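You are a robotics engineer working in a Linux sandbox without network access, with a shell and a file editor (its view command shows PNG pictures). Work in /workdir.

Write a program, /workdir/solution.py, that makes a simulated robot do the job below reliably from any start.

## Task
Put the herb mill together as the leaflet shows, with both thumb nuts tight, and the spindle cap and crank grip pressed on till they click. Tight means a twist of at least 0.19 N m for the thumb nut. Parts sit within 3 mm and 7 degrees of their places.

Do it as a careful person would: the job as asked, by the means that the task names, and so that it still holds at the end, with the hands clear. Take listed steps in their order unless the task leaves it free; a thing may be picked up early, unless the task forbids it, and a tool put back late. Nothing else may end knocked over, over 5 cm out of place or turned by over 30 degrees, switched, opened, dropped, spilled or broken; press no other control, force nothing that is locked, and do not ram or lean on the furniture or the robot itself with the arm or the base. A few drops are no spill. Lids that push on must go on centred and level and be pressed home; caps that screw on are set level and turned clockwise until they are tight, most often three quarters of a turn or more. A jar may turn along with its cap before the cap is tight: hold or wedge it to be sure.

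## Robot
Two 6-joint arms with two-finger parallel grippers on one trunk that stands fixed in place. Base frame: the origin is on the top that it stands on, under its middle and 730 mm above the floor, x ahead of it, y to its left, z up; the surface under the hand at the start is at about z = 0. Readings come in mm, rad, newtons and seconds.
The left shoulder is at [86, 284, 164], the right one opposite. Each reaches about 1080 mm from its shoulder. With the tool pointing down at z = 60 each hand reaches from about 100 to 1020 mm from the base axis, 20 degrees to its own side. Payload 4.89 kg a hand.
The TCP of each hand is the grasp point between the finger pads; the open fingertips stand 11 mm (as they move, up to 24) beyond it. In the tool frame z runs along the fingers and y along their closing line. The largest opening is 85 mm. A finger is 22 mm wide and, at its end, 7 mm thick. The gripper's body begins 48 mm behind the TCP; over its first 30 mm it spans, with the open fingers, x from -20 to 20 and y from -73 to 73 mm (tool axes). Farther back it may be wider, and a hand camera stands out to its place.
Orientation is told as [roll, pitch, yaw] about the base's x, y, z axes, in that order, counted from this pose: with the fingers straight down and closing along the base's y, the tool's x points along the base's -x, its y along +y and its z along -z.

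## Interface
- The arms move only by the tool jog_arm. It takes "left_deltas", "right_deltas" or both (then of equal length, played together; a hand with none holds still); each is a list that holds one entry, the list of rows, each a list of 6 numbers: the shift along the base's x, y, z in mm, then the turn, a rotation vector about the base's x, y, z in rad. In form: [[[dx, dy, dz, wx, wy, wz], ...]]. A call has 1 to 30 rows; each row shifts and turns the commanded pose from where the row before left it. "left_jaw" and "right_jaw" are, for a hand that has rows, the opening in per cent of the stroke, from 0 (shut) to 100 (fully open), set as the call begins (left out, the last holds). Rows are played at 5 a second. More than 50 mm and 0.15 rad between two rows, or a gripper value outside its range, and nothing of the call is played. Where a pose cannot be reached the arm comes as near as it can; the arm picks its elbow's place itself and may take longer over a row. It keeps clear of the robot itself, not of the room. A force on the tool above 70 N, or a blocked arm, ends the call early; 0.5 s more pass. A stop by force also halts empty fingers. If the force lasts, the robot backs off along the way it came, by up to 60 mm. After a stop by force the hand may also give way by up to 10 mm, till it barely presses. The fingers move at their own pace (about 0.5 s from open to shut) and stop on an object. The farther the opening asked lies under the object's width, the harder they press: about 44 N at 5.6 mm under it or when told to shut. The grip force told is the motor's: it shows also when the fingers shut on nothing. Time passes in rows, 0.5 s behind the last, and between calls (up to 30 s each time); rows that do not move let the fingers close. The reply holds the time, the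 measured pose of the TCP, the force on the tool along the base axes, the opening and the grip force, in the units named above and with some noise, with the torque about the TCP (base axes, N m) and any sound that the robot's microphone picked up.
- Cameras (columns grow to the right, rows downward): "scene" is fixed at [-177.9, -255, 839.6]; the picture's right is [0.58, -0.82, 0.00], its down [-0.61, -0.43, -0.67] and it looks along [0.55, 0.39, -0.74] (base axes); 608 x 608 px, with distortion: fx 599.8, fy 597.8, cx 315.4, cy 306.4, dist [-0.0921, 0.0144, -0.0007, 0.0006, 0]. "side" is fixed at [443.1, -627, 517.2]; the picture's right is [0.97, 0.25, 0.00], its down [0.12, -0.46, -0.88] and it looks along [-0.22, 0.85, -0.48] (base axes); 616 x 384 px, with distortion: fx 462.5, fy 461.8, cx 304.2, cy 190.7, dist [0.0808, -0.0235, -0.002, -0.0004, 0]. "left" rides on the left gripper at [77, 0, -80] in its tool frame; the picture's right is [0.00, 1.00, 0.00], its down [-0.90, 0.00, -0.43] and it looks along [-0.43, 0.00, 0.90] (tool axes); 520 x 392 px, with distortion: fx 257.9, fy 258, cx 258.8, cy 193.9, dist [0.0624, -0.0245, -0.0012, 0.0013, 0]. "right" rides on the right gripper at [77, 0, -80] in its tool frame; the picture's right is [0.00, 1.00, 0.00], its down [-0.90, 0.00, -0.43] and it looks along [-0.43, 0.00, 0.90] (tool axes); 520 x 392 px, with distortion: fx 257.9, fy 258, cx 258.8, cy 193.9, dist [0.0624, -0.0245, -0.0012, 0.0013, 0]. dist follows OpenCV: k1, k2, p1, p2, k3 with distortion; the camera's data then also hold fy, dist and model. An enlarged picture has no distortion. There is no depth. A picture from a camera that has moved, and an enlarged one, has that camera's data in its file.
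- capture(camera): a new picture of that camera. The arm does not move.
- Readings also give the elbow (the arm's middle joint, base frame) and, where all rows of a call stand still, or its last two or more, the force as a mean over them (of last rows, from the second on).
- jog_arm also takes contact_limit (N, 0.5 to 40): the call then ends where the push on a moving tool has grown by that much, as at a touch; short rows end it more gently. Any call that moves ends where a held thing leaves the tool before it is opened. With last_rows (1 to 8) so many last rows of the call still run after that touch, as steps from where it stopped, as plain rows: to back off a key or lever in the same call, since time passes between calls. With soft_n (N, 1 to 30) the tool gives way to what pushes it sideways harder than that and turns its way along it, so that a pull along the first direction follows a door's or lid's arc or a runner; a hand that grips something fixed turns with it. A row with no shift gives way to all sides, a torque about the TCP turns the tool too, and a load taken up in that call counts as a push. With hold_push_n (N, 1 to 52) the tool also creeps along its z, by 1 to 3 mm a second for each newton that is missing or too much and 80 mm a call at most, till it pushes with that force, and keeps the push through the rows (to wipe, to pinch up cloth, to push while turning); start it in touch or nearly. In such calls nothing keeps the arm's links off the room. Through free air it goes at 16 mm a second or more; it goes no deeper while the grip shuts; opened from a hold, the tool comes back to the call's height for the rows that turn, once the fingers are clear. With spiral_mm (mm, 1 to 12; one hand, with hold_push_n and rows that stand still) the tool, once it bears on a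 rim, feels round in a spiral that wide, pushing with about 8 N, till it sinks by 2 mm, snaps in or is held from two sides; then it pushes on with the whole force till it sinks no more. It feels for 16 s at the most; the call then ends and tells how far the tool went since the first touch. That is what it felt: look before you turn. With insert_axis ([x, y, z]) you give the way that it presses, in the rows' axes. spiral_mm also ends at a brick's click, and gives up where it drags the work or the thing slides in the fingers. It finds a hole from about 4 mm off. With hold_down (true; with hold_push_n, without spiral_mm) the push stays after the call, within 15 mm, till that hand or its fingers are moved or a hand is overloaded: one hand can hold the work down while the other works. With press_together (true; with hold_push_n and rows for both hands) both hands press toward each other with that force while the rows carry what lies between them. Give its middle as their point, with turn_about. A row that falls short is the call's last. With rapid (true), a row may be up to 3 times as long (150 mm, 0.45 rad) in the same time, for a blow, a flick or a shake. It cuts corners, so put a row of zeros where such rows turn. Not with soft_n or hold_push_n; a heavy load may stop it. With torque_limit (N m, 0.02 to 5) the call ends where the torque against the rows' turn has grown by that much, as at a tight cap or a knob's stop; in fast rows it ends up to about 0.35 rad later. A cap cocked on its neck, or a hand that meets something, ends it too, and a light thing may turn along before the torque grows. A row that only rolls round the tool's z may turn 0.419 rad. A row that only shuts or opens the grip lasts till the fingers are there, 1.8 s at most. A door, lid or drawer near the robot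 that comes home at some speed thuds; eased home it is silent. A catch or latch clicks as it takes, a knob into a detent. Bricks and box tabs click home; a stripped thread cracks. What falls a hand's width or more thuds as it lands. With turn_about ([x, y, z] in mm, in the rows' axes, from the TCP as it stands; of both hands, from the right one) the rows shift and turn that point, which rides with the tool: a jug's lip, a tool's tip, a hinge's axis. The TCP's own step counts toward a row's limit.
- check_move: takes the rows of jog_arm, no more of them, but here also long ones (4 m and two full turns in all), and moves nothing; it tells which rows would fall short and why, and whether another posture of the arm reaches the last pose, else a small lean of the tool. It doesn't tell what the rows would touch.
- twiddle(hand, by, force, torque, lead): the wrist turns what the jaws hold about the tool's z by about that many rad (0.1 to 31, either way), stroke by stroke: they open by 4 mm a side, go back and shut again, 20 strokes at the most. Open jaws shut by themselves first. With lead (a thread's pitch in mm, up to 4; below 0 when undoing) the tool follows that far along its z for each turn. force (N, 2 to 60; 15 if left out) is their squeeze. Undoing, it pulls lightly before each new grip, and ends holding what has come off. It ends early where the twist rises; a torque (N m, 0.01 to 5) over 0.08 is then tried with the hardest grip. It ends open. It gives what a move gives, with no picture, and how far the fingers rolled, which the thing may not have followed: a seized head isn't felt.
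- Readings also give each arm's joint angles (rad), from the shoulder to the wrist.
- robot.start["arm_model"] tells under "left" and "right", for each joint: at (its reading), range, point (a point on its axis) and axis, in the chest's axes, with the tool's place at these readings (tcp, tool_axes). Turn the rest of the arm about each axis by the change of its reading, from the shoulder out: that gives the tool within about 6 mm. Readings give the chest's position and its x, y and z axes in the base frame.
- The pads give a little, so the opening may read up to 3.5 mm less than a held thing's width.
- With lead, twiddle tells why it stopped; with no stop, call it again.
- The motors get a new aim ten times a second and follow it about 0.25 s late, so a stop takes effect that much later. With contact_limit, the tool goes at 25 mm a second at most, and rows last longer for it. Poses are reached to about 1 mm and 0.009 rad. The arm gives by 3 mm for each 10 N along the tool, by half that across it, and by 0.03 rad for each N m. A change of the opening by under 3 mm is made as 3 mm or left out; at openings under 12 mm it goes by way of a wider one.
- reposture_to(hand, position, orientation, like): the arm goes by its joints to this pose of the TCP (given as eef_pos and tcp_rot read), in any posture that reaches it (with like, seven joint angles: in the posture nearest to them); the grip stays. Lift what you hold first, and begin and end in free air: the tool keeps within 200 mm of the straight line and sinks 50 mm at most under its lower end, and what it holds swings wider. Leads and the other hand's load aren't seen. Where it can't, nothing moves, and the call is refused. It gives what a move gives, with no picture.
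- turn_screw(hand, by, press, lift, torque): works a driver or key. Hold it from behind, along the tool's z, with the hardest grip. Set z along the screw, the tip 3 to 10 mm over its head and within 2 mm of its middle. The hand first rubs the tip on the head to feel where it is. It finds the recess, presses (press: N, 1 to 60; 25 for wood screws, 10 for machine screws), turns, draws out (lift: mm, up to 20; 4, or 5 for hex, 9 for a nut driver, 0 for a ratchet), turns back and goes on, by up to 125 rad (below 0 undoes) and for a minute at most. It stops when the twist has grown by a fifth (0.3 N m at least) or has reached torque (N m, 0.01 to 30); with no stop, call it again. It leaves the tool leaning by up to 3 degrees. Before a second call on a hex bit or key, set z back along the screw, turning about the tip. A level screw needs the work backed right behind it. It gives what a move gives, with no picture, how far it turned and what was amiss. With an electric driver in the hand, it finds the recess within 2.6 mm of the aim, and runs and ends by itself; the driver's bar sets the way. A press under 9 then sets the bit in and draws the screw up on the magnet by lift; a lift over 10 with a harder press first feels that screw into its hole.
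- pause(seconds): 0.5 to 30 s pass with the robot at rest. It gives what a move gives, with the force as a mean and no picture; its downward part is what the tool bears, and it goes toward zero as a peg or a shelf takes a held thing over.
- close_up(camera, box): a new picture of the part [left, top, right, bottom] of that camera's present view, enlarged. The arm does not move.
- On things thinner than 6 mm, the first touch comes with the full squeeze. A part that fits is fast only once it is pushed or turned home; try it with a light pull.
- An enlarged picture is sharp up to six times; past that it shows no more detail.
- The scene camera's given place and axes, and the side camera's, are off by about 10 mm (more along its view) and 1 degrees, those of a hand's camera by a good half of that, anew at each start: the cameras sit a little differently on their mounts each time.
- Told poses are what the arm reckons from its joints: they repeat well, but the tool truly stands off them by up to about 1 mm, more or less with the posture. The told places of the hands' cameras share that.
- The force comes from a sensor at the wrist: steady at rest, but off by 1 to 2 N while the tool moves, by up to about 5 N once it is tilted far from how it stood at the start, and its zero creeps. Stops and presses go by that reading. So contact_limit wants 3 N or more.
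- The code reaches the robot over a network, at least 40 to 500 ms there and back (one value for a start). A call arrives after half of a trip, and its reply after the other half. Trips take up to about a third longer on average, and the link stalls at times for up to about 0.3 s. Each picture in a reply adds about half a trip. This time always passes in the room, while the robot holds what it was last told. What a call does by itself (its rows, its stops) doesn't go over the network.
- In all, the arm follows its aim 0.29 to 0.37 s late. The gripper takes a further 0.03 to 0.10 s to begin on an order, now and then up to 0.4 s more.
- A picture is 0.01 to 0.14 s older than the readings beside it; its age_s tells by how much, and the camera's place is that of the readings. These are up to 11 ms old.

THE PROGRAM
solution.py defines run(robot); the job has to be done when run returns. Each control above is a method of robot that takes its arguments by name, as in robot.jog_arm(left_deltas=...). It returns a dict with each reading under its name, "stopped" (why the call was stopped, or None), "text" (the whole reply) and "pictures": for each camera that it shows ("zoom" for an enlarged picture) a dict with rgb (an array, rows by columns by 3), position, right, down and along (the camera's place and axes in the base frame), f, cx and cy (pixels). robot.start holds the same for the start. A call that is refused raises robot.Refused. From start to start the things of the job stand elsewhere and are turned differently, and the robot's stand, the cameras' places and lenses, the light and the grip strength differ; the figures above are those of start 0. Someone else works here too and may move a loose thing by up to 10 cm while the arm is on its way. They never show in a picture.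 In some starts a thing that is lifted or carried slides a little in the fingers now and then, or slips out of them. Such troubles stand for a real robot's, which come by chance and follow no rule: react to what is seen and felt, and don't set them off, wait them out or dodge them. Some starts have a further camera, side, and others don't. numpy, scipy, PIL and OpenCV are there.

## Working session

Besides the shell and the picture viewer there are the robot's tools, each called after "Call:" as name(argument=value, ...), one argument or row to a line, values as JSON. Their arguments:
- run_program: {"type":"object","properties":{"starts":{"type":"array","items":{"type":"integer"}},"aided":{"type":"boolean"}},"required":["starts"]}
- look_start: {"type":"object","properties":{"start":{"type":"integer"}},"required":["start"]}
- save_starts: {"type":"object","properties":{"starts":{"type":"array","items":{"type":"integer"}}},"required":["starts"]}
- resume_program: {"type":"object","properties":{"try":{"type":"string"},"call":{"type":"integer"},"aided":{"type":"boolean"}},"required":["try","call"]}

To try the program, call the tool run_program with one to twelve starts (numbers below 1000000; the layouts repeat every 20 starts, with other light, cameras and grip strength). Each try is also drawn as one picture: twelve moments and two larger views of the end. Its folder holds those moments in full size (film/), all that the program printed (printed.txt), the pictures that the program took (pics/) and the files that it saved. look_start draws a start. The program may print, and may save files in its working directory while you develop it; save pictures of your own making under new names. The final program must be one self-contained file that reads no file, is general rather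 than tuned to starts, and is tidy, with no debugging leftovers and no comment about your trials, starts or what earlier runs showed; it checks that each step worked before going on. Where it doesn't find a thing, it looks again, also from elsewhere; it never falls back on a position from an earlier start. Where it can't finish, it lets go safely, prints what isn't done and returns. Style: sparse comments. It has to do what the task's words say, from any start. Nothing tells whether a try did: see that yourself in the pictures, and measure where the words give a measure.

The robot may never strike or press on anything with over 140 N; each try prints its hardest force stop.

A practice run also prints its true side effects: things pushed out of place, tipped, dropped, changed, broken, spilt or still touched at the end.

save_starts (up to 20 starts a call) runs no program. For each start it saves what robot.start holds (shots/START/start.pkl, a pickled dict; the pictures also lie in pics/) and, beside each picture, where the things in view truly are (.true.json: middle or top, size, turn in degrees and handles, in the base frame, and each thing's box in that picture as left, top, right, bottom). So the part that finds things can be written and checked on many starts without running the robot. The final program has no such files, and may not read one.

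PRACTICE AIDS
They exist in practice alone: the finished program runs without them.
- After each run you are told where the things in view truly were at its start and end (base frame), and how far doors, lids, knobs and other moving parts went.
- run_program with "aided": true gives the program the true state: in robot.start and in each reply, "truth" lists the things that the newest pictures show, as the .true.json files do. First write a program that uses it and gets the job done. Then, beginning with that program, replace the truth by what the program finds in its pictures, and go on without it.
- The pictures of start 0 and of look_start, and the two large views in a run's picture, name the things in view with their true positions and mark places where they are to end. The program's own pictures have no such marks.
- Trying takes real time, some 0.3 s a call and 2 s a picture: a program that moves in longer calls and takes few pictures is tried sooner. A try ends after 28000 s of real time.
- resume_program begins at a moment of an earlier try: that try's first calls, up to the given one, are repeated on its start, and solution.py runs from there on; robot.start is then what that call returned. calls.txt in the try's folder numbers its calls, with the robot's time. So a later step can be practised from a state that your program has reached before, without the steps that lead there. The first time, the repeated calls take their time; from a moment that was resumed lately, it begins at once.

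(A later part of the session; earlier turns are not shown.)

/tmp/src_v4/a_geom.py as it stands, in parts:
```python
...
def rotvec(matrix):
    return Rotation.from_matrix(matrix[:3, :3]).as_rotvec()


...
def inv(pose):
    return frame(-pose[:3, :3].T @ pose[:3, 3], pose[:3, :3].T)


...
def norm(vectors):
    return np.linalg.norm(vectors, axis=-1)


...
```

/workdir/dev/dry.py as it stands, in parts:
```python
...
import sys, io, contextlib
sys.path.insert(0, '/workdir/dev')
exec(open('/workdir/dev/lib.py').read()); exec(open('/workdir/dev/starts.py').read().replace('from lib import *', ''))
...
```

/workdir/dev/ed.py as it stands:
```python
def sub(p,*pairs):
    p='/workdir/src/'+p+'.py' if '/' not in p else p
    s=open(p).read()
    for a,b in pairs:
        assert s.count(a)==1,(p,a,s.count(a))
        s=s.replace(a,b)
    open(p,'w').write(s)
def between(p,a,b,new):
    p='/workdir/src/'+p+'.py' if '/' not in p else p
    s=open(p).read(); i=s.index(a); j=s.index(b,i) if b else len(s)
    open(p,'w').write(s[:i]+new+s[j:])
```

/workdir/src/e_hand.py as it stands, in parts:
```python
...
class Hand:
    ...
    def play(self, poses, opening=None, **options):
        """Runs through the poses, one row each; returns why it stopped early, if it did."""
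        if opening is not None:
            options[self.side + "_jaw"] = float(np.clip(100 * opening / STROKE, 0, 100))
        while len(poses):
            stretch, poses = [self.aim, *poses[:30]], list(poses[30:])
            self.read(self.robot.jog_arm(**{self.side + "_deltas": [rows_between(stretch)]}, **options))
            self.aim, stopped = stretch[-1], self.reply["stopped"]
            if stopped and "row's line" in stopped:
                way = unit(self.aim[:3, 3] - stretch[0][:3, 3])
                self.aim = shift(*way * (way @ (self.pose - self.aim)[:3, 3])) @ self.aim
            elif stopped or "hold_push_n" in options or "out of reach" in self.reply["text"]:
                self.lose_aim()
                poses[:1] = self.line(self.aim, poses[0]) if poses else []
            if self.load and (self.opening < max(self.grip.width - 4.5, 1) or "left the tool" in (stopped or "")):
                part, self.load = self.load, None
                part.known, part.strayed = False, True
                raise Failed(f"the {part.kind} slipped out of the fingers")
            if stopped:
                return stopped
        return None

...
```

Call:
run_program(
  starts=[130,115,135,134],
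)

```text
start 130: the program ran to its end; ended at 1262 s after 715 calls; force stops 0; side effects: none; picture: runs/046_start130/film.png
truly, at the start (base frame, mm): mill housing middle [362.0, 98.0, 52.0], turned 82.0 degrees; catch drawer middle [436.0, 427.0, 19.0], turned -107.0 degrees; spindle middle [403.0, 243.0, 59.0], turned -68.0 degrees; burr spring middle [252.0, 142.0, 6.0], turned -131.0 degrees; cone burr middle [190.0, 286.0, 10.0], turned -23.0 degrees; ring burr middle [371.0, 332.0, 15.0], turned -55.0 degrees; hopper middle [418.0, -115.0, 21.0], turned 91.0 degrees; crank middle [298.0, -144.0, 10.0], turned 91.0 degrees; thumb nut middle [208.0, 203.0, 11.0], turned -121.0 degrees; thumb nut middle [237.0, -177.0, 11.0], turned -121.0 degrees; spindle cap middle [506.0, -200.0, 8.0], turned -157.0 degrees; crank grip middle [195.0, -4.0, 16.0], turned 139.0 degrees; leaflet middle [630.0, 46.0, 133.0], turned -89.0 degrees; spindle stand middle [403.0, 243.0, 15.0], turned -68.0 degrees; cornflower tea packet middle [460.0, -272.0, 10.0], turned -90.0 degrees; leaflet middle [680.0, -540.0, 148.0], turned -90.0 degrees
truly, at the end (base frame, mm): mill housing middle [361.0, 99.0, 52.0], turned 82.0 degrees; catch drawer middle [366.0, 98.0, 29.0], turned 82.0 degrees; spindle middle [349.0, 100.0, 103.0], turned -95.0 degrees; burr spring middle [349.0, 100.0, 72.0], turned -130.0 degrees; cone burr middle [349.0, 100.0, 88.0], turned -62.0 degrees; ring burr middle [349.0, 101.0, 75.0], turned -47.0 degrees; hopper middle [349.0, 100.0, 111.0], turned 82.0 degrees; crank middle [352.0, 135.0, 144.0], turned 84.0 degrees; thumb nut middle [357.0, 162.0, 105.0], turned -139.0 degrees; thumb nut middle [340.0, 39.0,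 105.0], turned -106.0 degrees; spindle cap middle [349.0, 101.0, 156.0], turned 33.0 degrees; crank grip middle [356.0, 171.0, 153.0], turned 144.0 degrees; cream mailer left back ear middle [411.0, -425.0, 2.0], turned to 0.0 degrees (shut 90.0, open 0.0); cream mailer back wall middle [412.0, -540.0, 2.0], turned to -0.0 degrees (shut 90.0, open 0.0); cream mailer middle [327.0, -540.0, 2.0], turned -90.0 degrees; cream mailer left outer wall middle [327.0, -418.0, 2.0], turned to -0.0 degrees (shut 90.0, open 0.0)
truly, parts that move: cream mailer back wall turns from 90 (shut) to 0 (open) degrees: -0 at the start, -0 to -0 on the way, -0 at the end; cream mailer left lid wing turns from 90 (shut) to 0 (open) degrees: 0 at the start, 0 to 0 on the way, 0 at the end; cream mailer lid turns from 90 (shut) to 0 (open) degrees: -0 at the start, -0 to -0 on the way, -0 at the end; cream mailer left inner wall turns from 90 (shut) to 0 (open) degrees: 0 at the start, 0 to 0 on the way, 0 at the end; cream mailer left back ear turns from 90 (shut) to 0 (open) degrees: 0 at the start, 0 to 0 on the way, 0 at the end; cream mailer left outer wall turns from 90 (shut) to 0 (open) degrees: -0 at the start, -0 to -0 on the way, -0 at the end
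The nut took a twist of 0.32 N m.
The nut took a twist of 0.28 N m.
Trying again: the left hand did not get through
The herb mill is together.

start 115: the program ran to its end; ended at 992 s after 618 calls; force stops 0; side effects: none; picture: runs/046_start115/film.png
truly, at the start (base frame, mm): mill housing middle [389.0, 19.0, 52.0], turned -175.0 degrees; catch drawer middle [334.0, 326.0, 19.0], turned -166.0 degrees; spindle middle [533.0, 251.0, 59.0], turned -75.0 degrees; burr spring middle [361.0, 128.0, 6.0], turned 55.0 degrees; cone burr middle [640.0, 316.0, 10.0], turned 171.0 degrees; ring burr middle [216.0, 267.0, 15.0], turned -130.0 degrees; hopper middle [439.0, -155.0, 21.0], turned -70.0 degrees; crank middle [172.0, -21.0, 10.0], turned 58.0 degrees; thumb nut middle [96.0, -122.0, 11.0], turned 123.0 degrees; thumb nut middle [239.0, -14.0, 11.0], turned -57.0 degrees; spindle cap middle [246.0, 87.0, 8.0], turned 105.0 degrees; crank grip middle [178.0, -166.0, 16.0], turned -17.0 degrees; spindle stand middle [533.0, 251.0, 15.0], turned -75.0 degrees; leaflet middle [632.0, -36.0, 133.0], turned -91.0 degrees; cornflower tea packet middle [460.0, -272.0, 10.0], turned -90.0 degrees; leaflet middle [680.0, -540.0, 148.0], turned -90.0 degrees
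truly, at the end (base frame, mm): mill housing middle [389.0, 20.0, 52.0], turned -175.0 degrees; catch drawer middle [387.0, 25.0, 29.0], turned -175.0 degrees; spindle middle [389.0, 7.0, 103.0], turned -84.0 degrees; cone burr middle [390.0, 7.0, 88.0], turned 166.0 degrees; ring burr middle [390.0, 7.0, 75.0], turned -126.0 degrees; hopper middle [390.0, 7.0, 111.0], turned 4.0 degrees; crank middle [355.0, 3.0, 144.0], turned -174.0 degrees; thumb nut middle [451.0, 13.0, 105.0], turned 97.0 degrees; thumb nut middle [328.0, 2.0, 105.0], turned -75.0 degrees; spindle cap middle [389.0, 7.0, 156.0], turned 110.0 degrees; crank grip middle [319.0, -1.0, 153.0], turned -24.0 degrees; cream mailer left back ear middle [411.0, -425.0, 2.0], turned to 0.0 degrees (shut 90.0, open 0.0); cream mailer back wall middle [412.0, -540.0, 2.0], turned to -0.0 degrees (shut 90.0, open 0.0); cream mailer middle [327.0, -540.0, 2.0], turned -90.0 degrees; cream mailer left outer wall middle [327.0, -418.0, 2.0], turned to -0.0 degrees (shut 90.0, open 0.0); cream mailer left wall top middle [327.0, -385.0, 2.0], turned to 0.0 degrees (shut 90.0, open 0.0)
truly, parts that move: cream mailer left back ear turns from 90 (shut) to 0 (open) degrees: 0 at the start, 0 to 0 on the way, 0 at the end; cream mailer back wall turns from 90 (shut) to 0 (open) degrees: -0 at the start, -0 to -0 on the way, -0 at the end; cream mailer left lid wing turns from 90 (shut) to 0 (open) degrees: 0 at the start, 0 to 0 on the way, 0 at the end; cream mailer lid turns from 90 (shut) to 0 (open) degrees: -0 at the start, -0 to -0 on the way, -0 at the end; cream mailer left outer wall turns from 90 (shut) to 0 (open) degrees: -0 at the start, -0 to -0 on the way, -0 at the end; cream mailer left wall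 top turns from 90 (shut) to 0 (open) degrees: 0 at the start, 0 to 0 on the way, 0 at the end; cream mailer left inner wall turns from 90 (shut) to 0 (open) degrees: 0 at the start, 0 to 0 on the way, 0 at the end
The nut took a twist of 0.33 N m.
Trying again: the nut slipped out of the fingers
The nut took a twist of 0.38 N m.
The herb mill is together.

start 135: the program ran to its end; ended at 952 s after 591 calls; force stops 0; side effects: none; picture: runs/046_start135/film.png
truly, at the start (base frame, mm): mill housing middle [389.0, 19.0, 52.0], turned -175.0 degrees; catch drawer middle [334.0, 326.0, 19.0], turned -166.0 degrees; spindle middle [533.0, 251.0, 59.0], turned -75.0 degrees; burr spring middle [361.0, 128.0, 6.0], turned 55.0 degrees; cone burr middle [640.0, 316.0, 10.0], turned 171.0 degrees; ring burr middle [216.0, 267.0, 15.0], turned -130.0 degrees; hopper middle [439.0, -155.0, 21.0], turned -70.0 degrees; crank middle [172.0, -21.0, 10.0], turned 58.0 degrees; thumb nut middle [96.0, -122.0, 11.0], turned 123.0 degrees; thumb nut middle [239.0, -14.0, 11.0], turned -57.0 degrees; spindle cap middle [246.0, 87.0, 8.0], turned 105.0 degrees; crank grip middle [178.0, -166.0, 16.0], turned -17.0 degrees; spindle stand middle [533.0, 251.0, 15.0], turned -75.0 degrees; leaflet middle [632.0, -36.0, 133.0], turned -91.0 degrees; cornflower tea packet middle [460.0, -272.0, 10.0], turned -90.0 degrees; marigold tea packet middle [360.0, -272.0, 10.0], turned -90.0 degrees
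truly, at the end (base frame, mm): mill housing middle [389.0, 19.0, 52.0], turned -175.0 degrees; catch drawer middle [388.0, 24.0, 29.0], turned -175.0 degrees; spindle middle [389.0, 6.0, 103.0], turned -85.0 degrees; cone burr middle [389.0, 6.0, 88.0], turned 161.0 degrees; ring burr middle [390.0, 6.0, 75.0], turned -126.0 degrees; hopper middle [390.0, 6.0, 111.0], turned 5.0 degrees; crank middle [355.0, 4.0, 144.0], turned -176.0 degrees; thumb nut middle [452.0, 11.0, 105.0], turned 98.0 degrees; thumb nut middle [328.0, 1.0, 105.0], turned -76.0 degrees; spindle cap middle [389.0, 6.0, 156.0], turned 109.0 degrees; crank grip middle [318.0, 1.0, 153.0], turned -9.0 degrees; cream mailer left back ear middle [411.0, -425.0, 2.0], turned to 0.0 degrees (shut 90.0, open 0.0); cream mailer back wall middle [412.0, -540.0, 2.0], turned to -0.0 degrees (shut 90.0, open 0.0); cream mailer middle [327.0, -540.0, 2.0], turned -90.0 degrees; cream mailer left outer wall middle [327.0, -418.0, 2.0], turned to -0.0 degrees (shut 90.0, open 0.0); cream mailer left wall top middle [327.0, -385.0, 2.0], turned to 0.0 degrees (shut 90.0, open 0.0)
truly, parts that move: cream mailer left back ear turns from 90 (shut) to 0 (open) degrees: 0 at the start, 0 to 0 on the way, 0 at the end; cream mailer back wall turns from 90 (shut) to 0 (open) degrees: -0 at the start, -0 to -0 on the way, -0 at the end; cream mailer left outer wall turns from 90 (shut) to 0 (open) degrees: -0 at the start, -0 to -0 on the way, -0 at the end; cream mailer left inner wall turns from 90 (shut) to 0 (open) degrees: 0 at the start, 0 to 0 on the way, 0 at the end; cream mailer left wall top turns from 90 (shut) to 0 (open) degrees: 0 at the start, 0 to 0 on the way, 0 at the end
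The nut took a twist of 0.38 N m.
The nut took a twist of 0.35 N m.
The herb mill is together.

start 134: the program ran to its end; ended at 1162 s after 759 calls; force stops 0; side effects: none; picture: runs/046_start134/film.png
truly, at the start (base frame, mm): mill housing middle [374.0, 90.0, 52.0], turned 34.0 degrees; catch drawer middle [523.0, 420.0, 19.0], turned 50.0 degrees; spindle middle [412.0, 307.0, 59.0], turned -74.0 degrees; burr spring middle [229.0, 230.0, 6.0], turned 126.0 degrees; cone burr middle [136.0, 187.0, 10.0], turned -163.0 degrees; ring burr middle [322.0, 345.0, 15.0], turned -21.0 degrees; hopper middle [394.0, -114.0, 21.0], turned 79.0 degrees; crank middle [117.0, -6.0, 10.0], turned 132.0 degrees; thumb nut middle [227.0, -140.0, 11.0], turned -45.0 degrees; thumb nut middle [157.0, -137.0, 11.0], turned 33.0 degrees; spindle cap middle [218.0, 129.0, 8.0], turned -89.0 degrees; crank grip middle [218.0, -71.0, 16.0], turned 158.0 degrees; cornflower tea packet middle [460.0, -272.0, 10.0], turned -90.0 degrees; leaflet middle [629.0, 100.0, 133.0], turned -90.0 degrees; marigold tea packet middle [360.0, -272.0, 10.0], turned -90.0 degrees; spindle stand middle [412.0, 307.0, 15.0], turned -74.0 degrees
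truly, at the end (base frame, mm): mill housing middle [374.0, 90.0, 52.0], turned 34.0 degrees; catch drawer middle [377.0, 85.0, 29.0], turned 34.0 degrees; spindle middle [368.0, 100.0, 103.0], turned -144.0 degrees; burr spring middle [367.0, 100.0, 72.0], turned 117.0 degrees; cone burr middle [367.0, 100.0, 88.0], turned -169.0 degrees; ring burr middle [367.0, 100.0, 75.0], turned -28.0 degrees; hopper middle [367.0, 100.0, 111.0], turned 34.0 degrees; crank middle [396.0, 121.0, 144.0], turned 35.0 degrees; thumb nut middle [418.0, 135.0, 105.0], turned 164.0 degrees; thumb nut middle [316.0, 65.0, 105.0], turned 43.0 degrees; spindle cap middle [368.0, 101.0, 156.0], turned -85.0 degrees; crank grip middle [426.0, 142.0, 153.0], turned 162.0 degrees; cream mailer left back ear middle [411.0, -425.0, 2.0], turned to 0.0 degrees (shut 90.0, open 0.0); cream mailer back wall middle [412.0, -540.0, 2.0], turned to -0.0 degrees (shut 90.0, open 0.0); cream mailer middle [327.0, -540.0, 2.0], turned -90.0 degrees; cream mailer left outer wall middle [327.0, -418.0, 2.0], turned to -0.0 degrees (shut 90.0, open 0.0)
truly, parts that move: cream mailer left back ear turns from 90 (shut) to 0 (open) degrees: 0 at the start, 0 to 0 on the way, 0 at the end; cream mailer back wall turns from 90 (shut) to 0 (open) degrees: -0 at the start, -0 to -0 on the way, -0 at the end; cream mailer left outer wall turns from 90 (shut) to 0 (open) degrees: -0 at the start, -0 to -0 on the way, -0 at the end; cream mailer left inner wall turns from 90 (shut) to 0 (open) degrees: 0 at the start, 0 to 0 on the way, 0 at the end
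Trying again: the drawer has shifted in the fingers
Trying again: the ring slipped out of the fingers
Trying again: the ring is no longer where it was
Trying again: the nut slipped out of the fingers
The nut took a twist of 0.32 N m.
The nut took a twist of 0.33 N m.
The herb mill is together.
```

```bash
cd /workdir && grep -n -i "stopped\|did not get\|turn_crank\|pinch" runs/046_start130/log.txt | cut -c1-260 | tail -50; cat dev/f.sh; wc -l runs/046_start130/log.txt
```

```text
608:#615 t1093 settle<take<turn_crank l [359.2 171.8 170.8] [  0.   0. -83.] w41.6 g0 F[-0. -0.  0.]   
609:#616 t1094 settle<take<turn_crank l [359.3 171.8 170.8] [ -0.   0. -83.] w41.6 g0 F[ 0. -0.  0.]   
610:#617 t1095 set_opening<take<turn_crank l [359.3 171.8 171. ] [ -0.   0. -83.] w25.6 g28 F[0. 0. 1.]  left_jaw=0 
611:#618 t1102 turn_crank<pinch_on<fit l [280.7 121.5 171.6] [ 0. -0. -3.] w25.6 g28 F[-0.  0.  0.]  contact_limit=10 
612:#619 t1109 turn_crank<pinch_on<fit l [320.3  34.3 171.4] [-0. -0. 80.] w25.6 g27 F[-0.  0.  1.]  contact_limit=10 
613:#620 t1111 turn_crank<pinch_on<fit l [339.9  28.6 171.1] [ 0. -0. 97.] w25.6 g28 F[-0. -0.  0.]  contact_limit=10 
614:#621 t1113 set_opening<let_go<turn_crank l [339.9  28.6 171.1] [ 0. -0. 97.] w37.6 g0 F[-0.  0.  0.]  left_jaw=44.2 
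615:#622 t1114 rise<turn_crank<pinch_on l [339.7  28.8 201.5] [ 0. -0. 97.] w37.6 g0 F[ 0. -0.  1.]   
617:#625 t1118 go_and_see<measure_mill<turn_crank l [343.6 144.1 165.4] [-0. 20. 97.] w85.2 g0 F[-0.  0.  1.]   
618:   fit158 measure_mill<turn_crank housing q0.84 d[ 0.1  0.5  0.   0.   0.  -0.1] at [348.6 100.8   0. ] yaw 81.9
619:   fit159 measure_mill<turn_crank crank q0.77 d[ 1.   0.8  0.   0.  -0.  -0.3] at [348.9  99.6 134.3] yaw -98.3
620:== pinch grip
621:#629 t1126 follow<travel<pinch l [331.1 -23.6 206.1] [90.  0. -8.] w50.4 g0 F[-1.  1.  1.]  left_jaw=58.8 
622:#630 t1128 follow<travel<pinch l [331.1 -23.4 153.1] [90.  0. -8.] w50.4 g0 F[-1.  0.  1.]  left_jaw=58.8 
623:#631 t1130 settle<pinch<pinch_on l [331.1 -23.3 153.2] [90.  0. -8.] w50.4 g0 F[-1.  0.  1.]   
624:#632 t1131 settle<pinch<pinch_on l [331.1 -23.3 153.2] [90.  0. -8.] w50.4 g0 F[-2.  0.  1.]   
625:#633 t1132 settle<pinch<pinch_on l [331.1 -23.3 153.2] [90.  0. -8.] w50.4 g0 F[-1.  0.  1.]   
626:#634 t1134 pinch<pinch_on<fit l [336.1   2.8 151.8] [90.  0. -8.] w50.4 g0 F[-1.  0.  1.]  contact_limit=5 
627:#635 t1135 pinch<pinch_on<fit l [335.7   3.  154.5] [90.  0. -9.] w43.2 g0 F[-1.  0.  1.]  left_jaw=50.6 
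628:#636 t1137 pinch<pinch_on<fit l [337.1  12.7 153.9] [90.  0. -9.] w43.2 g1 F[-1.  1.  1.]  contact_limit=8 
629:#637 t1144 pinch<pinch_on<fit l [337.   12.5 153.9] [90.  0. -9.] w36.0 g28 F[-1.  0.  1.]  left_jaw=0 heard: snap
630:#638 t1146 set_opening<pinch<pinch_on l [337.1  12.3 154.9] [90.  0. -9.] w45.2 g0 F[-1.  1.  1.]  left_jaw=52.9 
631:#639 t1148 pinch<pinch_on<fit l [331.7 -22.3 154.6] [90.  0. -9.] w45.2 g0 F[-1.  1.  1.]   
659:#667 t1185 lower<press_on<fit l [348.4 100.6 177.2] [  0.  -0. -98.] w19.6 g28 F[-0. -1.  2.]  contact_limit=4 stopped in row 6 (left hand): TOUCH
674:#682 t1206 follow<take<turn_crank l [337.4  27.1 216.1] [ 0. -0. 97.] w41.6 g0 F[-0.  0.  1.]  left_jaw=49.4 
675:#683 t1208 follow<take<turn_crank l [337.4  27.  201.9] [ 0. -0. 96.] w41.6 g0 F[0. 0. 1.]  left_jaw=49.4 
676:   fit175 take<turn_crank grip q0.63 d[ 0.8  0.8 -0.  -0.   0.  -0. ] at [337.   28.9 137.4] yaw 81.5
677:#685 t1211 take<turn_crank<point_crank l [337.5  26.9 171.1] [ 0. -0. 96.] w41.6 g0 F[-0. -0.  1.]  contact_limit=7 
678:#686 t1212 settle<take<turn_crank l [337.4  26.9 171.1] [ 0. -0. 96.] w41.6 g0 F[-0. -0.  1.]   
679:#687 t1214 settle<take<turn_crank l [337.4  26.9 171.1] [ 0. -0. 96.] w41.6 g0 F[-0. -0.  1.]   
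680:#688 t1215 settle<take<turn_crank l [337.4  26.9 171.1] [ 0. -0. 96.] w41.6 g0 F[-0. -0.  1.]   
681:#689 t1216 set_opening<take<turn_crank l [337.4  26.9 171.1] [ 0. -0. 96.] w26.0 g28 F[-0. -0.  1.]  left_jaw=0 
682:#690 t1223 turn_crank<point_crank<run l [277.5  97.7 171.6] [-0.  0. 16.] w26.0 g28 F[-1. -1.  2.]  contact_limit=10 
683:#691 t1229 turn_crank<point_crank<run l [314.2 161.9 172. ] [  0.   0. -47.] w26.0 g28 F[-1.  1.  2.]  contact_limit=10 stopped in row 24 (left hand): TOUCH
684:#692 t1230 set_opening<let_go<turn_crank l [314.2 161.8 172. ] [  0.   0. -47.] w37.6 g0 F[0. 0. 1.]  left_jaw=44.7 
685:#693 t1232 rise<turn_crank<point_crank l [314.  162.  201.8] [  0.   0. -47.] w37.6 g0 F[-0. -0.  0.]   
687:!! point_crank: the left hand did not get through
690:#698 t1238 follow<take<turn_crank l [314.7 161.3 202.5] [  0.  -0. -47.] w41.6 g0 F[ 0. -0.  1.]  left_jaw=49.4 
691:   fit176 take<turn_crank grip q0.68 d[-1.  -1.2  0.   0.   0.   0. ] at [313.3 161.7 138.3] yaw -61.4
692:#700 t1241 take<turn_crank<point_crank l [315.1 161.1 172.6] [  0.   0. -47.] w41.6 g0 F[-0.  0.  1.]  contact_limit=7 
693:#701 t1242 settle<take<turn_crank l [315.1 161.2 172.7] [  0.   0. -47.] w41.6 g0 F[-0.  0.  1.]   
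694:#702 t1243 settle<take<turn_crank l [314.1 160.9 171.4] [ -0.   0. -47.] w41.6 g0 F[0. 0. 1.]   
695:#703 t1245 settle<take<turn_crank l [315.2 161.2 172.6] [ -0.   0. -47.] w41.6 g0 F[0. 0. 0.]   
696:#704 t1246 set_opening<take<turn_crank l [314.6 161.1 172. ] [ -0.  -0. -46.] w26.0 g28 F[ 0. -1.  1.]  left_jaw=0 
697:#705 t1250 turn_crank<point_crank<run l [356.8 169.2 172.3] [ -0.  -0. -82.] w26.0 g28 F[-1.  1.  1.]  contact_limit=10 
698:#706 t1252 set_opening<let_go<turn_crank l [356.8 169.1 172.3] [ -0.  -0. -82.] w37.6 g0 F[-1.  0.  1.]  left_jaw=44.7 
699:#707 t1253 rise<turn_crank<point_crank l [356.6 169.  201.8] [ -0.  -0. -82.] w37.6 g0 F[-0. -0.  0.]   
701:#710 t1257 go_and_see<measure_mill<turn_crank l [354.8  56.4 165.9] [  0.  20. -82.] w84.8 g0 F[-0.  0.  1.]   
702:   fit177 measure_mill<turn_crank housing q0.81 d[ 0.1  0.1  0.   0.   0.  -0. ] at [348.9 100.6   0. ] yaw 82.0
703:   fit178 measure_mill<turn_crank crank q0.74 d[ 0.4 -0.7  0.  -0.1  0.   1.6] at [348.4 100.6 135.7] yaw 83.6
#!/bin/bash
# dev/f.sh RUN from to
sed -n "$2,$3p" /workdir/runs/$1/log.txt | grep -v "settle<\|follow<travel<overview\|go_and_see<" | sed 's/ F\[[-0-2. ]*\]//; s/left_jaw/jaw/; s/contact_limit/cl/; s/  */ /g; s/\[ /[/g; s/\. / /g; s/\.\]/]/g; s/stopped in row [0-9]* (left hand)://' | cut -c1-${4:-160}
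707 runs/046_start130/log.txt
```

View /workdir/runs/046_start130/film.png

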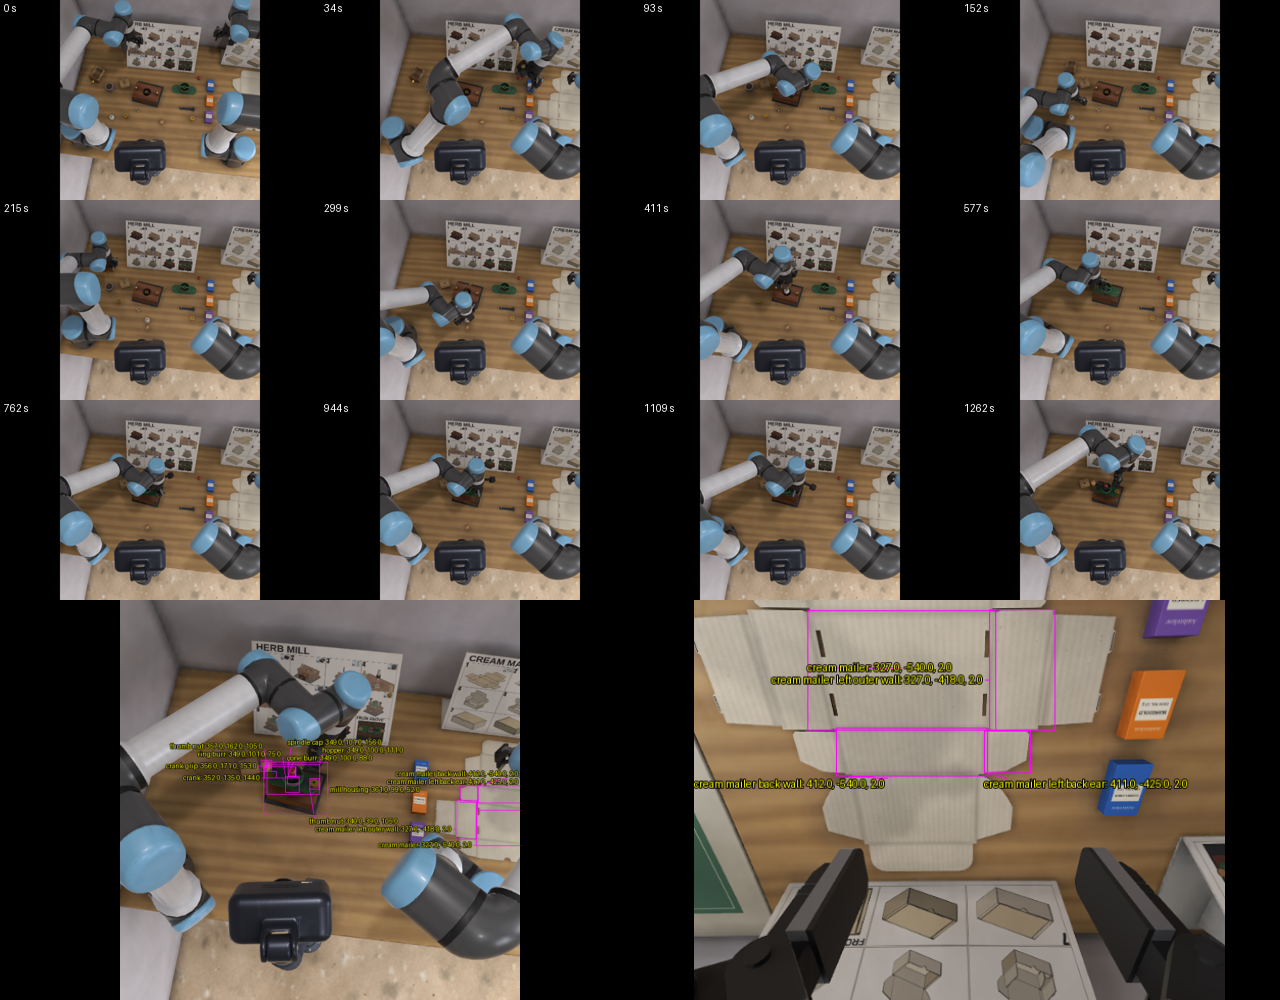

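```bash
cd /workdir && sed -n 660,690p runs/046_start130/log.txt | cut -c1-330; grep -n "" runs/046_start130/calls.txt | sed -n 688,698p | cut -c1-400; cat dev/log.py
```

```text
#668 t1187 press_on<fit<run l [349.1 100.1 175.7] [  0.  -0. -98.] w19.6 g28 F[-1. -0. 11.]  hold_push_n=12 heard: snap
#669 t1189 set_opening<let_go<press_on l [348.9 100.2 175.8] [  0.   0. -98.] w32.0 g0 F[ 0. -0.  1.]  left_jaw=37.2 
#670 t1190 rise<press_on<fit l [348.7 101.1 201.4] [  0.   0. -98.] w32.0 g0 F[-0. -0.  0.]   
== is_seated cap
#672 t1192 follow<travel<go_and_see l [345.6  84.  221.3] [  0.   0. -98.] w84.8 g0 F[0. 0. 1.]  left_jaw=100 
#673 t1193 go_and_see<is_seated<fit l [345.6  84.  221.4] [  0.   0. -98.] w84.8 g0 F[-0. -0.  1.]   
#676 t1196 follow<travel<go_and_see l [342.8  56.4 166.2] [  0.  20. -98.] w84.8 g0 F[-0.  0.  1.]  left_jaw=100 
#677 t1197 go_and_see<measure_mill<is_seated l [342.8  56.5 166.3] [  0.  20. -98.] w84.8 g0 F[-0.  0.  1.]   
   fit171 measure_mill<is_seated housing q0.83 d[-0.4 -0.5  0.   0.   0.   0.1] at [349.  100.5   0. ] yaw 82.0
   fit172 measure_mill<is_seated crank q0.83 d[ 0.9 -0.4  0.   0.  -0.  -0.5] at [349.   98.  134.3] yaw -99.4
   fit173 is_seated<fit cap q0.93 d[-1.6  0.   0.6  0.2 -1.   0. ] at [348.7  98.7 148.8] yaw 82.0
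   fit174 is_seated<fit cap q0.92 d[ -1.6   0.  -28.4   0.4  -1.3  -0. ] at [348.7  98.7 148.8] yaw 82.0
   -> True
== point_crank 
#682 t1206 follow<take<turn_crank l [337.4  27.1 216.1] [ 0. -0. 97.] w41.6 g0 F[-0.  0.  1.]  left_jaw=49.4 
#683 t1208 follow<take<turn_crank l [337.4  27.  201.9] [ 0. -0. 96.] w41.6 g0 F[0. 0. 1.]  left_jaw=49.4 
   fit175 take<turn_crank grip q0.63 d[ 0.8  0.8 -0.  -0.   0.  -0. ] at [337.   28.9 137.4] yaw 81.5
#685 t1211 take<turn_crank<point_crank l [337.5  26.9 171.1] [ 0. -0. 96.] w41.6 g0 F[-0. -0.  1.]  contact_limit=7 
#686 t1212 settle<take<turn_crank l [337.4  26.9 171.1] [ 0. -0. 96.] w41.6 g0 F[-0. -0.  1.]   
#687 t1214 settle<take<turn_crank l [337.4  26.9 171.1] [ 0. -0. 96.] w41.6 g0 F[-0. -0.  1.]   
#688 t1215 settle<take<turn_crank l [337.4  26.9 171.1] [ 0. -0. 96.] w41.6 g0 F[-0. -0.  1.]   
#689 t1216 set_opening<take<turn_crank l [337.4  26.9 171.1] [ 0. -0. 96.] w26.0 g28 F[-0. -0.  1.]  left_jaw=0 
#690 t1223 turn_crank<point_crank<run l [277.5  97.7 171.6] [-0.  0. 16.] w26.0 g28 F[-1. -1.  2.]  contact_limit=10 
#691 t1229 turn_crank<point_crank<run l [314.2 161.9 172. ] [  0.   0. -47.] w26.0 g28 F[-1.  1.  2.]  contact_limit=10 stopped in row 24 (left hand): TOUCH
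#692 t1230 set_opening<let_go<turn_crank l [314.2 161.8 172. ] [  0.   0. -47.] w37.6 g0 F[0. 0. 1.]  left_jaw=44.7 
#693 t1232 rise<turn_crank<point_crank l [314.  162.  201.8] [  0.   0. -47.] w37.6 g0 F[-0. -0.  0.]   
#695 t1234 follow<travel<go_and_see l [358.3  69.2 165.6] [  7.  19. -45.] w84.8 g0 F[-0. -1.  1.]  left_jaw=100 
!! point_crank: the left hand did not get through
#696 t1236 rise<back_off<run l [358.   69.2 190.5] [  7.  19. -45.] w84.8 g0 F[-0. -1.  0.]   
== point_crank 
#698 t1238 follow<take<turn_crank l [314.7 161.3 202.5] [  0.  -0. -47.] w41.6 g0 F[ 0. -0.  1.]  left_jaw=49.4 
688:688 1214.8 s jog_arm
689:689 1216.2 s jog_arm
690:690 1223.1 s jog_arm
691:691 1228.8 s jog_arm
692:692 1230.3 s jog_arm
693:693 1231.8 s jog_arm
694:694 1232.2 s check_move
695:695 1234.3 s jog_arm
696:696 1235.8 s jog_arm
697:697 1236.2 s check_move
698:698 1238.1 s jog_arm


# ---- dev logging
import pickle, time, sys, traceback
np.set_printoptions(suppress=True, precision=1, linewidth=220)
KINDS = {'leaflet': 'leaflet', 'mill housing': 'housing', 'catch drawer': 'drawer', 'spindle stand': 'stand', 'spindle': 'spindle', 'burr spring': 'spring', 'cone burr': 'cone', 'ring burr': 'ring', 'hopper': 'hopper', 'thumb nut': 'nut', 'crank': 'crank', 'spindle cap': 'cap', 'crank grip': 'grip'}
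KNOWN = ('clock', 'left_', 'right_', 'chest', 'left joints', 'right joints', 'hardest press', 'stops so far')
LOG = open('log.txt', 'w'); SHOTS = []; NAMES = {id(v): k for k, v in SHAPES.items()}
def log(*a): print(*a, file=LOG, flush=True)
def six(p): return np.r_[p[:3, 3], np.degrees(rotvec(p))]
def callers(n=2, k=3):
    out = []; f = sys._getframe(n)
    while f and len(out) < k:
        if f.f_code.co_name not in ('play', 'move', '<lambda>', '<genexpr>', '<listcomp>', 'wrapped', 'once', 'attempt', 'zoom', 'view'): out.append(f.f_code.co_name)
        f = f.f_back
    return '<'.join(out)
class Proxy:
    def __init__(s, robot):
        s._r = robot; s.n = 0; s.start = robot.start; s.Refused = robot.Refused; s.seen = {}; s.t = 0
    def __getattr__(s, name):
        f = getattr(s._r, name)
        def call(**k):
            s.n += 1
            try: r = f(**k)
            except s.Refused as e: log(f'#{s.n} REFUSED {name} {e} {callers()}'); raise
            x = ' | '.join(x for x in r['text'].split('\n') if x.strip() and not x.startswith(KNOWN)).replace('the force on the tool changed by as much as was asked; the commanded pose now lies on the row\'s line, as far along as the tool got', 'TOUCH')
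            if name in ('jog_arm', 'twiddle'):
                h = 'right' if 'right_deltas' in k else 'left'; s.t = r['clock']
                o = {a: b for a, b in k.items() if 'deltas' not in a and a not in ('hand', 'insert_axis')}
                log(f"#{s.n} t{r['clock']:.0f} {callers()} {h[0]} {np.array(r[h + '_eef_pos'])} {np.degrees(r[h + '_tcp_rot']).round()} w{r[h + '_gripper_width']} g{r[h + '_grip_force']:.0f} F{np.array(r[h + '_ft_force']).round()} {'M%.2f' % r[h + '_moment'][2] if 'tighten' in callers() else ''} {' '.join(f'{a}={b:.3g}' for a, b in o.items())} {x[:330]}")
            elif name == 'check_move' and 'fall short' in x: log(f'#{s.n} CHECK {callers()} {x[:200]}')
            for o in r.get('truth') or ():
                if o['name'] in KINDS and o['name'] != 'thumb nut' or o['name'] == 'thumb nut':
                    now = (tuple(o['centre']), o.get('yaw'), o.get('tilt'))
                    old = s.seen.setdefault(o['name'], [])
                    if not any(norm(np.subtract(now[0], p[0])) < 1.9 and abs(wrap((now[1] or 0) - (p[1] or 0))) < 3 and abs((now[2] or 0) - (p[2] or 0)) < 3 for p in old):
                        old.append(now); log(f"      TRUTH {KINDS[o['name']]} {o['centre']} yaw {o.get('yaw')} tilt {o.get('tilt')} z {o.get('foot_top_z')}")
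            return r
        return call
_locate = locate
def locate(shape, views, guess, spans, sigmas=None, axes=None):
    pose, q = _locate(shape, views, guess, spans, sigmas, axes)
    who = callers(2, 2)
    if not who.startswith(('candidates', 'find_leaflet', 'calibrate', 'fallen_fits')):
        kind = NAMES.get(id(shape), '?'); d = six(inv(guess) @ pose)
        log(f"   fit{len(SHOTS)} {who} {kind} q{q:.2f} d{d} at {pose[:3, 3]} yaw {yaw_of(pose):.1f}")
        SHOTS.append(dict(tag=f'{who} {kind} q{q:.2f}', kind=kind, pose=pose, guess=guess, spans=spans, sigmas=sigmas, axes=axes, views=[pack(v) for v in views]))
    return pose, q
def pack(v):
    if not hasattr(v, 'packed'): v.packed = dict(jpg=cv2.imencode('.jpg', v.rgb, [1, 97])[1], f=v.focal, cx=v.centre[0], cy=v.centre[1], pose=v.pose, blockers=[(p, NAMES.get(id(s)) or s.blocks[0][1]) for p, s in v.blockers])
    return v.packed
_candidates = candidates
def candidates(kind, views, low, high, is_free):
    fits = _candidates(kind, views, low, high, is_free)
    log(f'   candidates {kind} fit{len(SHOTS)}', ' '.join(f'{q:.2f}@{p[0, 3]:.0f},{p[1, 3]:.0f}' for p, q in fits[:4]))
    SHOTS.append(dict(tag='candidates ' + kind, kind=kind, pose=fits[0][0] if fits else np.eye(4), low=low, high=high, views=[pack(v) for v in views]))
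    return fits
_fallen_fits = fallen_fits
def fallen_fits(thing, view):
    fits = _fallen_fits(thing, view); best = sorted(fits, key=lambda f: -f[1])
    log(f'   fit{len(SHOTS)} fallen {thing.kind}', ' '.join(f'{q:.2f}@{p[0, 3]:.0f},{p[1, 3]:.0f},t{tilt_of(p):.0f},y{yaw_of(p):.0f}' for p, q in best[:4]))
    SHOTS.append(dict(tag=f'fallen {thing.kind} q{best[0][1]:.2f}', kind=thing.kind, pose=best[0][0], guess=thing.pose, views=[pack(view)]))
    return fits
def traced(cls, *names):
    for name in names:
        def make(f, name):
            def wrapped(self, *a, **k):
                log(f"== {name} {getattr(a[0], 'kind', '') if a else ''}")
                try: r = f(self, *a, **k)
                except Failed as e: log(f'!! {name}: {e}'); raise
                except Exception: log(traceback.format_exc()); raise
                if name == 'survey': log('   room', six(self.room.leaflet), self.room.far_wall, self.room.left_wall)
                if name in ('is_seated', 'choose_site'): log('   ->', r if name == 'is_seated' else six(inv(self.housing.pose) @ r))
                return r
            return wrapped
        setattr(cls, name, make(getattr(cls, name), name))
traced(Assembly, 'survey', 'sweep', 'pinch', 'clear_site', 'choose_site', 'bring_out', 'slide_housing', 'set_down', 'slip_on', 'slide_in', 'screw_on', 'press_on', 'pinch_on', 'is_seated', 'stand_clear', 'stand_up', 'point_crank')
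_run = run
def run(robot):
    t = time.time(); robot = Proxy(robot)
    try: _run(robot)
    except Exception: log(traceback.format_exc()); raise
    finally:
        pickle.dump(SHOTS, open('fits.pkl', 'wb')); log('real', round(time.time() - t), 'cpu', round(time.process_time()))
```

```bash
cd /workdir && python3 - <<'EOF'
import sys; sys.path.insert(0,'/workdir/dev')
from ed import *
sub('e_hand',('''            if stopped and "row's line" in stopped:
''','''            if stopped and "row's line" in stopped and norm(rotvec(self.aim @ inv(self.pose))) < 0.03:
'''))
EOF
grep -h "TOUCH" runs/04[456]_start*/log.txt | awk '{print $3}' | sort | uniq -c | sort -rn | head -20; grep -h "torque_limit" runs/046_start130/log.txt | grep stopped | cut -c1-330 | head -3
```

```text
     82 set_down<bring_out<clear_site
     52 lower<slip_on<fit
     48 slide_in<fit<run
     48 lower<screw_on<fit
     23 lower<press_on<fit
      4 set_down<bring_out<fetch
      3 set_down<check_hold<lift
      2 set_down<stand_up<find
      2 set_down<check_hold<approach
      2 lower<slip_on<pinch_on
      1 turn_crank<point_crank<run
#375 t674 screw_on<fit<run l [357.1 162.  127.1] [ -0.   0. -48.] w24.0 g28 F[-0. -1.  1.]  torque_limit=0.11 stopped in row 26 (left hand): the torque grew by the amount asked; the commanded pose is now the measured one
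#481 t929 screw_on<fit<run l [340.1  39.2 127.6] [ -0.   0. -54.] w24.8 g28 F[0. 0. 1.]  torque_limit=0.11 stopped in row 24 (left hand): the torque grew by the amount asked; the commanded pose is now the measured one
```

```bash
cd /workdir && for s in 115 135 134 130; do echo "=== $s"; n=$(grep -n "== press_on cap" runs/046_start$s/log.txt | head -1 | cut -d: -f1); dev/f.sh 046_start$s $n $((n+32)) 170; done
```

```text
=== 115
== press_on cap
#585 t960 follow<travel<go_and_see l [172.1 87.8 61.4] [0 0 -180] w84.6 g0 jaw=100 
 fit149 inspect<see cap q0.97 d[-0.2 -0.3 0 0 0 0 ] at [246.3 87.3 0 ] yaw 0.0
#589 t963 follow<take<lift l [246.7 86.6 50.5] [0 0 180] w35.9 g0 jaw=42.4 
 fit150 take<lift cap q0.93 d[-0.2 -0.2 0 0 0 0 ] at [246.2 87.1 0 ] yaw 0.0
#591 t965 take<lift<fetch l [246.6 86.7 27.4] [0 0 180] w35.9 g0 cl=7 
#595 t969 set_opening<take<lift l [246.5 86.7 27.4] [0 0 180] w19.5 g36 jaw=0 
#596 t971 rise<lift<fetch l [246.2 86.6 67.4] [0 0 180] w19.5 g36 
 fit151 check_hold<lift cap q0.87 d[-0 -0.1 0.3 0 0 0 ] at [246 86.5 40.3] yaw 0.0
 fit152 check_hold<lift cap q0.87 d[0 -0.1 8.4 -0 0.1 0 ] at [246 86.5 40.4] yaw 0.0
#599 t975 follow<travel<approach l [389.3 6.7 189.7] [-0 0 -175] w19.5 g36 
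 fit153 check_hold<approach cap q0.86 d[0.1 0 0.1 0 0 -0 ] at [389.2 6.7 162.7] yaw 5.0
 fit154 check_hold<approach cap q0.86 d[0.1 0 8.2 0 -0 0 ] at [389.2 6.7 162.8] yaw 5.0
 fit155 check_mill<approach housing q0.88 d[0.2 -0.4 0 0 0 0.2] at [389.4 7.3 0 ] yaw -174.8
#602 t978 lower<press_on<fit l [389.6 6.7 176.9] [-0 0 -175] w19.5 g36 cl=4  TOUCH
#603 t979 press_on<fit<run l [389.7 6.4 175.7] [-0 0 -175] w19.5 g36 hold_push_n=12 heard: snap
#604 t981 set_opening<let_go<press_on l [389.6 6.6 175.8] [-0 0 -175] w31.6 g0 jaw=37.1 
#605 t982 rise<press_on<fit l [389.6 6.4 201.1] [-0 -0 -175] w31.6 g0 
== is_seated cap
#607 t984 follow<travel<go_and_see l [376.5 6.7 222.1] [0 0 -175] w84.6 g0 jaw=100 
#611 t987 follow<travel<go_and_see l [349.7 4.5 168.1] [0 20 -175] w84.6 g0 jaw=100 
 fit156 measure_mill<is_seated housing q0.85 d[-0.2 -0.2 0 0 0 -0 ] at [389.8 7.1 0 ] yaw -175.0
 fit157 measure_mill<is_seated crank q0.86 d[-0.2 -0.1 -0 -0 -0 0.5] at [389.8 7.2 135.3] yaw -173.5
 fit158 is_seated<fit cap q0.96 d[-0.3 -0.1 0.5 -0.1 0.6 0 ] at [389.2 6.6 148.7] yaw -175.0
 fit159 is_seated<fit cap q0.96 d[-0.3 -0.1 -28.5 -0.1 0.7 -0 ] at [389.2 6.6 148.7] yaw -175.0
 -> True
== point_crank 
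=== 135
== press_on cap
#558 t918 follow<travel<go_and_see l [178.1 63.6 74.3] [-0 0 -160] w84.8 g0 jaw=100 
 fit152 inspect<see cap q0.95 d[-0.3 -0.1 0 0 0 0 ] at [246.1 86.8 0 ] yaw 0.0
#562 t921 follow<take<lift l [246.4 86.9 51.2] [0 0 -165] w35.6 g0 jaw=42.4 
 fit153 take<lift cap q0.92 d[-0.1 0.1 0 0 0 0 ] at [246 86.8 0 ] yaw 0.0
#564 t923 take<lift<fetch l [246.1 86.7 27.9] [0 0 -165] w35.6 g0 cl=7 
#565 t924 set_opening<take<lift l [246.1 86.7 28 ] [0 0 -165] w20.0 g36 jaw=0 
#566 t926 rise<lift<fetch l [246.1 87 68.4] [0 0 -165] w20.0 g36 
 fit154 check_hold<lift cap q0.83 d[-0.1 -0.1 0.5 0 -0 0 ] at [246.1 86.8 40.9] yaw -0.0
 fit155 check_hold<lift cap q0.82 d[-0 -0.1 8.7 -0 0.1 0 ] at [246.2 86.8 41.1] yaw 0.0
#569 t930 follow<travel<approach l [388.2 6.6 190.2] [0 0 -160] w20.0 g36 
 fit156 check_hold<approach cap q0.85 d[0.2 0.1 0.2 0 0 -0 ] at [388.4 6.5 162.9] yaw 4.7
 fit157 check_hold<approach cap q0.85 d[0.3 0.1 8.3 0.1 -0.2 0 ] at [388.5 6.6 163 ] yaw 4.7
 fit158 check_mill<approach housing q0.85 d[-0.6 -0 0 0 0 0.2] at [390.5 5.7 0 ] yaw -175.1
#575 t936 lower<press_on<fit l [388.7 5.5 177.5] [0 0 -160] w20.0 g36 cl=4  TOUCH
#576 t938 press_on<fit<run l [389 5.4 176.3] [0 0 -160] w20.0 g35 hold_push_n=12 heard: snap
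#577 t940 set_opening<let_go<press_on l [389 5.5 176.3] [0 0 -160] w32.0 g0 jaw=37.6 
#578 t941 rise<press_on<fit l [388.6 5.9 201.5] [0 -0 -160] w32.0 g0 
== is_seated cap
#580 t943 follow<travel<go_and_see l [379.2 4.1 234.4] [0 0 -160] w85.2 g0 jaw=100 
#584 t946 follow<travel<go_and_see l [350.3 -7.2 180.2] [-0 20 -160] w85.2 g0 jaw=100 
 fit159 measure_mill<is_seated housing q0.81 d[-0 0 0 0 0 0] at [389.9 5.6 0 ] yaw -175.2
 fit160 measure_mill<is_seated crank q0.84 d[0 -0.4 0 -0 0 0.3] at [388.9 6.4 134.1] yaw -175.1
 fit161 is_seated<fit cap q0.83 d[0 0.1 0.2 0.1 0.4 0 ] at [388.5 5.8 148.4] yaw -175.2
 fit162 is_seated<fit cap q0.83 d[-0.2 0.1 -28.8 0.2 1.1 -0 ] at [388.7 5.8 148.4] yaw -175.2
 -> True
== point_crank 
=== 134
== press_on cap
#726 t1131 follow<travel<go_and_see l [172.8 68.2 76.2] [0 -0 -125] w85.1 g0 jaw=100 
 fit171 inspect<see cap q0.86 d[-0.4 -0.4 0 0 0 0 ] at [217.9 128.5 0 ] yaw 0.0
#730 t1134 follow<take<lift l [217.4 128.5 50.7] [0 0 -135] w36.0 g0 jaw=42.4 
 fit172 take<lift cap q0.93 d[0.1 -0.2 0 0 0 0 ] at [218 128.3 0 ] yaw 0.0
#732 t1136 take<lift<fetch l [217.1 128.9 27.9] [0 0 -135] w36.0 g0 cl=7 
#736 t1140 set_opening<take<lift l [218.1 129.2 27.9] [0 0 -135] w20.1 g28 jaw=0 
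#737 t1142 rise<lift<fetch l [217.9 129.6 68 ] [0 0 -135] w20.1 g28 
 fit173 check_hold<lift cap q0.82 d[0.2 0.1 0.3 0 0 0 ] at [217.7 129.2 40.4] yaw 0.0
 fit174 check_hold<lift cap q0.81 d[0.3 0.2 8.4 0.1 -0.1 -0 ] at [217.8 129.3 40.5] yaw -0.0
#740 t1145 follow<travel<approach l [369.4 100.8 190.6] [0 -0 -131] w20.1 g28 
 fit175 check_hold<approach cap q0.85 d[0.1 0.1 0.1 0 -0 0 ] at [369.2 100.5 163.1] yaw 4.2
 fit176 check_hold<approach cap q0.85 d[0.1 0.2 8.2 0.2 -0.2 0 ] at [369.3 100.6 163.2] yaw 4.2
 fit177 check_mill<approach housing q0.88 d[0.6 0.2 0 0 0 -0 ] at [367.9 100.6 0 ] yaw 34.1
#743 t1148 lower<press_on<fit l [369.2 100.7 176.9] [0 -0 -131] w20.1 g28 cl=4  TOUCH
#744 t1149 press_on<fit<run l [369 100.2 175.9] [0 -0 -131] w20.1 g28 F[-3 1 13] hold_push_n=12 heard: snap
#745 t1151 set_opening<let_go<press_on l [368.9 100.2 176 ] [-0 -0 -131] w32.0 g0 jaw=37.8 
#746 t1152 rise<press_on<fit l [368.4 101 200.7] [-0 -0 -131] w32.0 g0 
== is_seated cap
#748 t1154 follow<travel<go_and_see l [360 91.1 237.1] [0 0 -131] w85.1 g0 jaw=100 
#752 t1157 follow<travel<go_and_see l [336.5 65.2 182 ] [0 20 -131] w85.1 g0 jaw=100 
 fit178 measure_mill<is_seated housing q0.81 d[-0.1 -0.1 0 0 0 0.2] at [367.5 100 0 ] yaw 34.3
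 fit179 measure_mill<is_seated crank q0.85 d[-0.1 0.2 -0 -0 0 0 ] at [367.4 100.1 136.4] yaw 35.3
 fit180 is_seated<fit cap q0.91 d[-0.2 0.2 -0.1 -0 0.2 -0 ] at [368.5 100.4 148.1] yaw 34.3
 fit181 is_seated<fit cap q0.91 d[-0.3 0.2 -29.1 -0.2 0.4 -0 ] at [368.5 100.4 148.1] yaw 34.3
 -> True
== point_crank 
=== 130
== press_on cap
#651 t1164 follow<travel<go_and_see l [512.8 -279.3 61.6] [0 0 -85] w85.2 g0 jaw=100 
 fit164 inspect<see cap q0.94 d[-0.2 -0.7 0 0 0 0 ] at [506.2 -200.4 0 ] yaw 0.0
#655 t1168 follow<take<lift l [505.7 -200.4 50.7] [0 -0 -105] w36.4 g0 jaw=42.4 
 fit165 take<lift cap q0.92 d[0.2 -0.3 0 0 0 0 ] at [506.3 -200.7 0 ] yaw 0.0
#657 t1170 take<lift<fetch l [506 -200.5 27.7] [0 -0 -105] w36.4 g0 cl=7 
#658 t1172 set_opening<take<lift l [506 -200.5 27.9] [0 -0 -105] w19.6 g28 jaw=0 
#659 t1174 rise<lift<fetch l [505.7 -200.4 68.1] [0 -0 -105] w19.6 g28 
 fit166 check_hold<lift cap q0.85 d[0 -0.1 0.4 0 -0 0 ] at [505.8 -200.4 40.6] yaw 0.0
 fit167 check_hold<lift cap q0.84 d[0.1 0.1 8.6 -0.1 0 0 ] at [505.9 -200.2 40.8] yaw 0.0
#662 t1179 follow<travel<approach l [348.3 101.4 190.9] [0 -0 -98] w19.6 g28 
 fit168 check_hold<approach cap q0.83 d[0 0.2 0.2 -0 -0 -0 ] at [348.5 101.7 163.6] yaw 7.0
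 fit169 check_hold<approach cap q0.83 d[0.1 0.3 8.4 0 -0 -0 ] at [348.5 101.8 163.7] yaw 7.0
 fit170 check_mill<approach housing q0.86 d[0.4 -0.8 0 0 0 -0 ] at [349.4 101.2 0 ] yaw 81.9
#667 t1185 lower<press_on<fit l [348.4 100.6 177.2] [0 -0 -98] w19.6 g28 cl=4  TOUCH
#668 t1187 press_on<fit<run l [349.1 100.1 175.7] [0 -0 -98] w19.6 g28 hold_push_n=12 heard: snap
#669 t1189 set_opening<let_go<press_on l [348.9 100.2 175.8] [0 0 -98] w32.0 g0 jaw=37.2 
#670 t1190 rise<press_on<fit l [348.7 101.1 201.4] [0 0 -98] w32.0 g0 
== is_seated cap
#672 t1192 follow<travel<go_and_see l [345.6 84 221.3] [0 0 -98] w84.8 g0 jaw=100 
#676 t1196 follow<travel<go_and_see l [342.8 56.4 166.2] [0 20 -98] w84.8 g0 jaw=100 
 fit171 measure_mill<is_seated housing q0.83 d[-0.4 -0.5 0 0 0 0.1] at [349 100.5 0 ] yaw 82.0
 fit172 measure_mill<is_seated crank q0.83 d[0.9 -0.4 0 0 -0 -0.5] at [349 98 134.3] yaw -99.4
 fit173 is_seated<fit cap q0.93 d[-1.6 0 0.6 0.2 -1 0 ] at [348.7 98.7 148.8] yaw 82.0
 fit174 is_seated<fit cap q0.92 d[-1.6 0 -28.4 0.4 -1.3 -0 ] at [348.7 98.7 148.8] yaw 82.0
 -> True
== point_crank 
#682 t1206 follow<take<turn_crank l [337.4 27.1 216.1] [0 -0 97] w41.6 g0 jaw=49.4 
```

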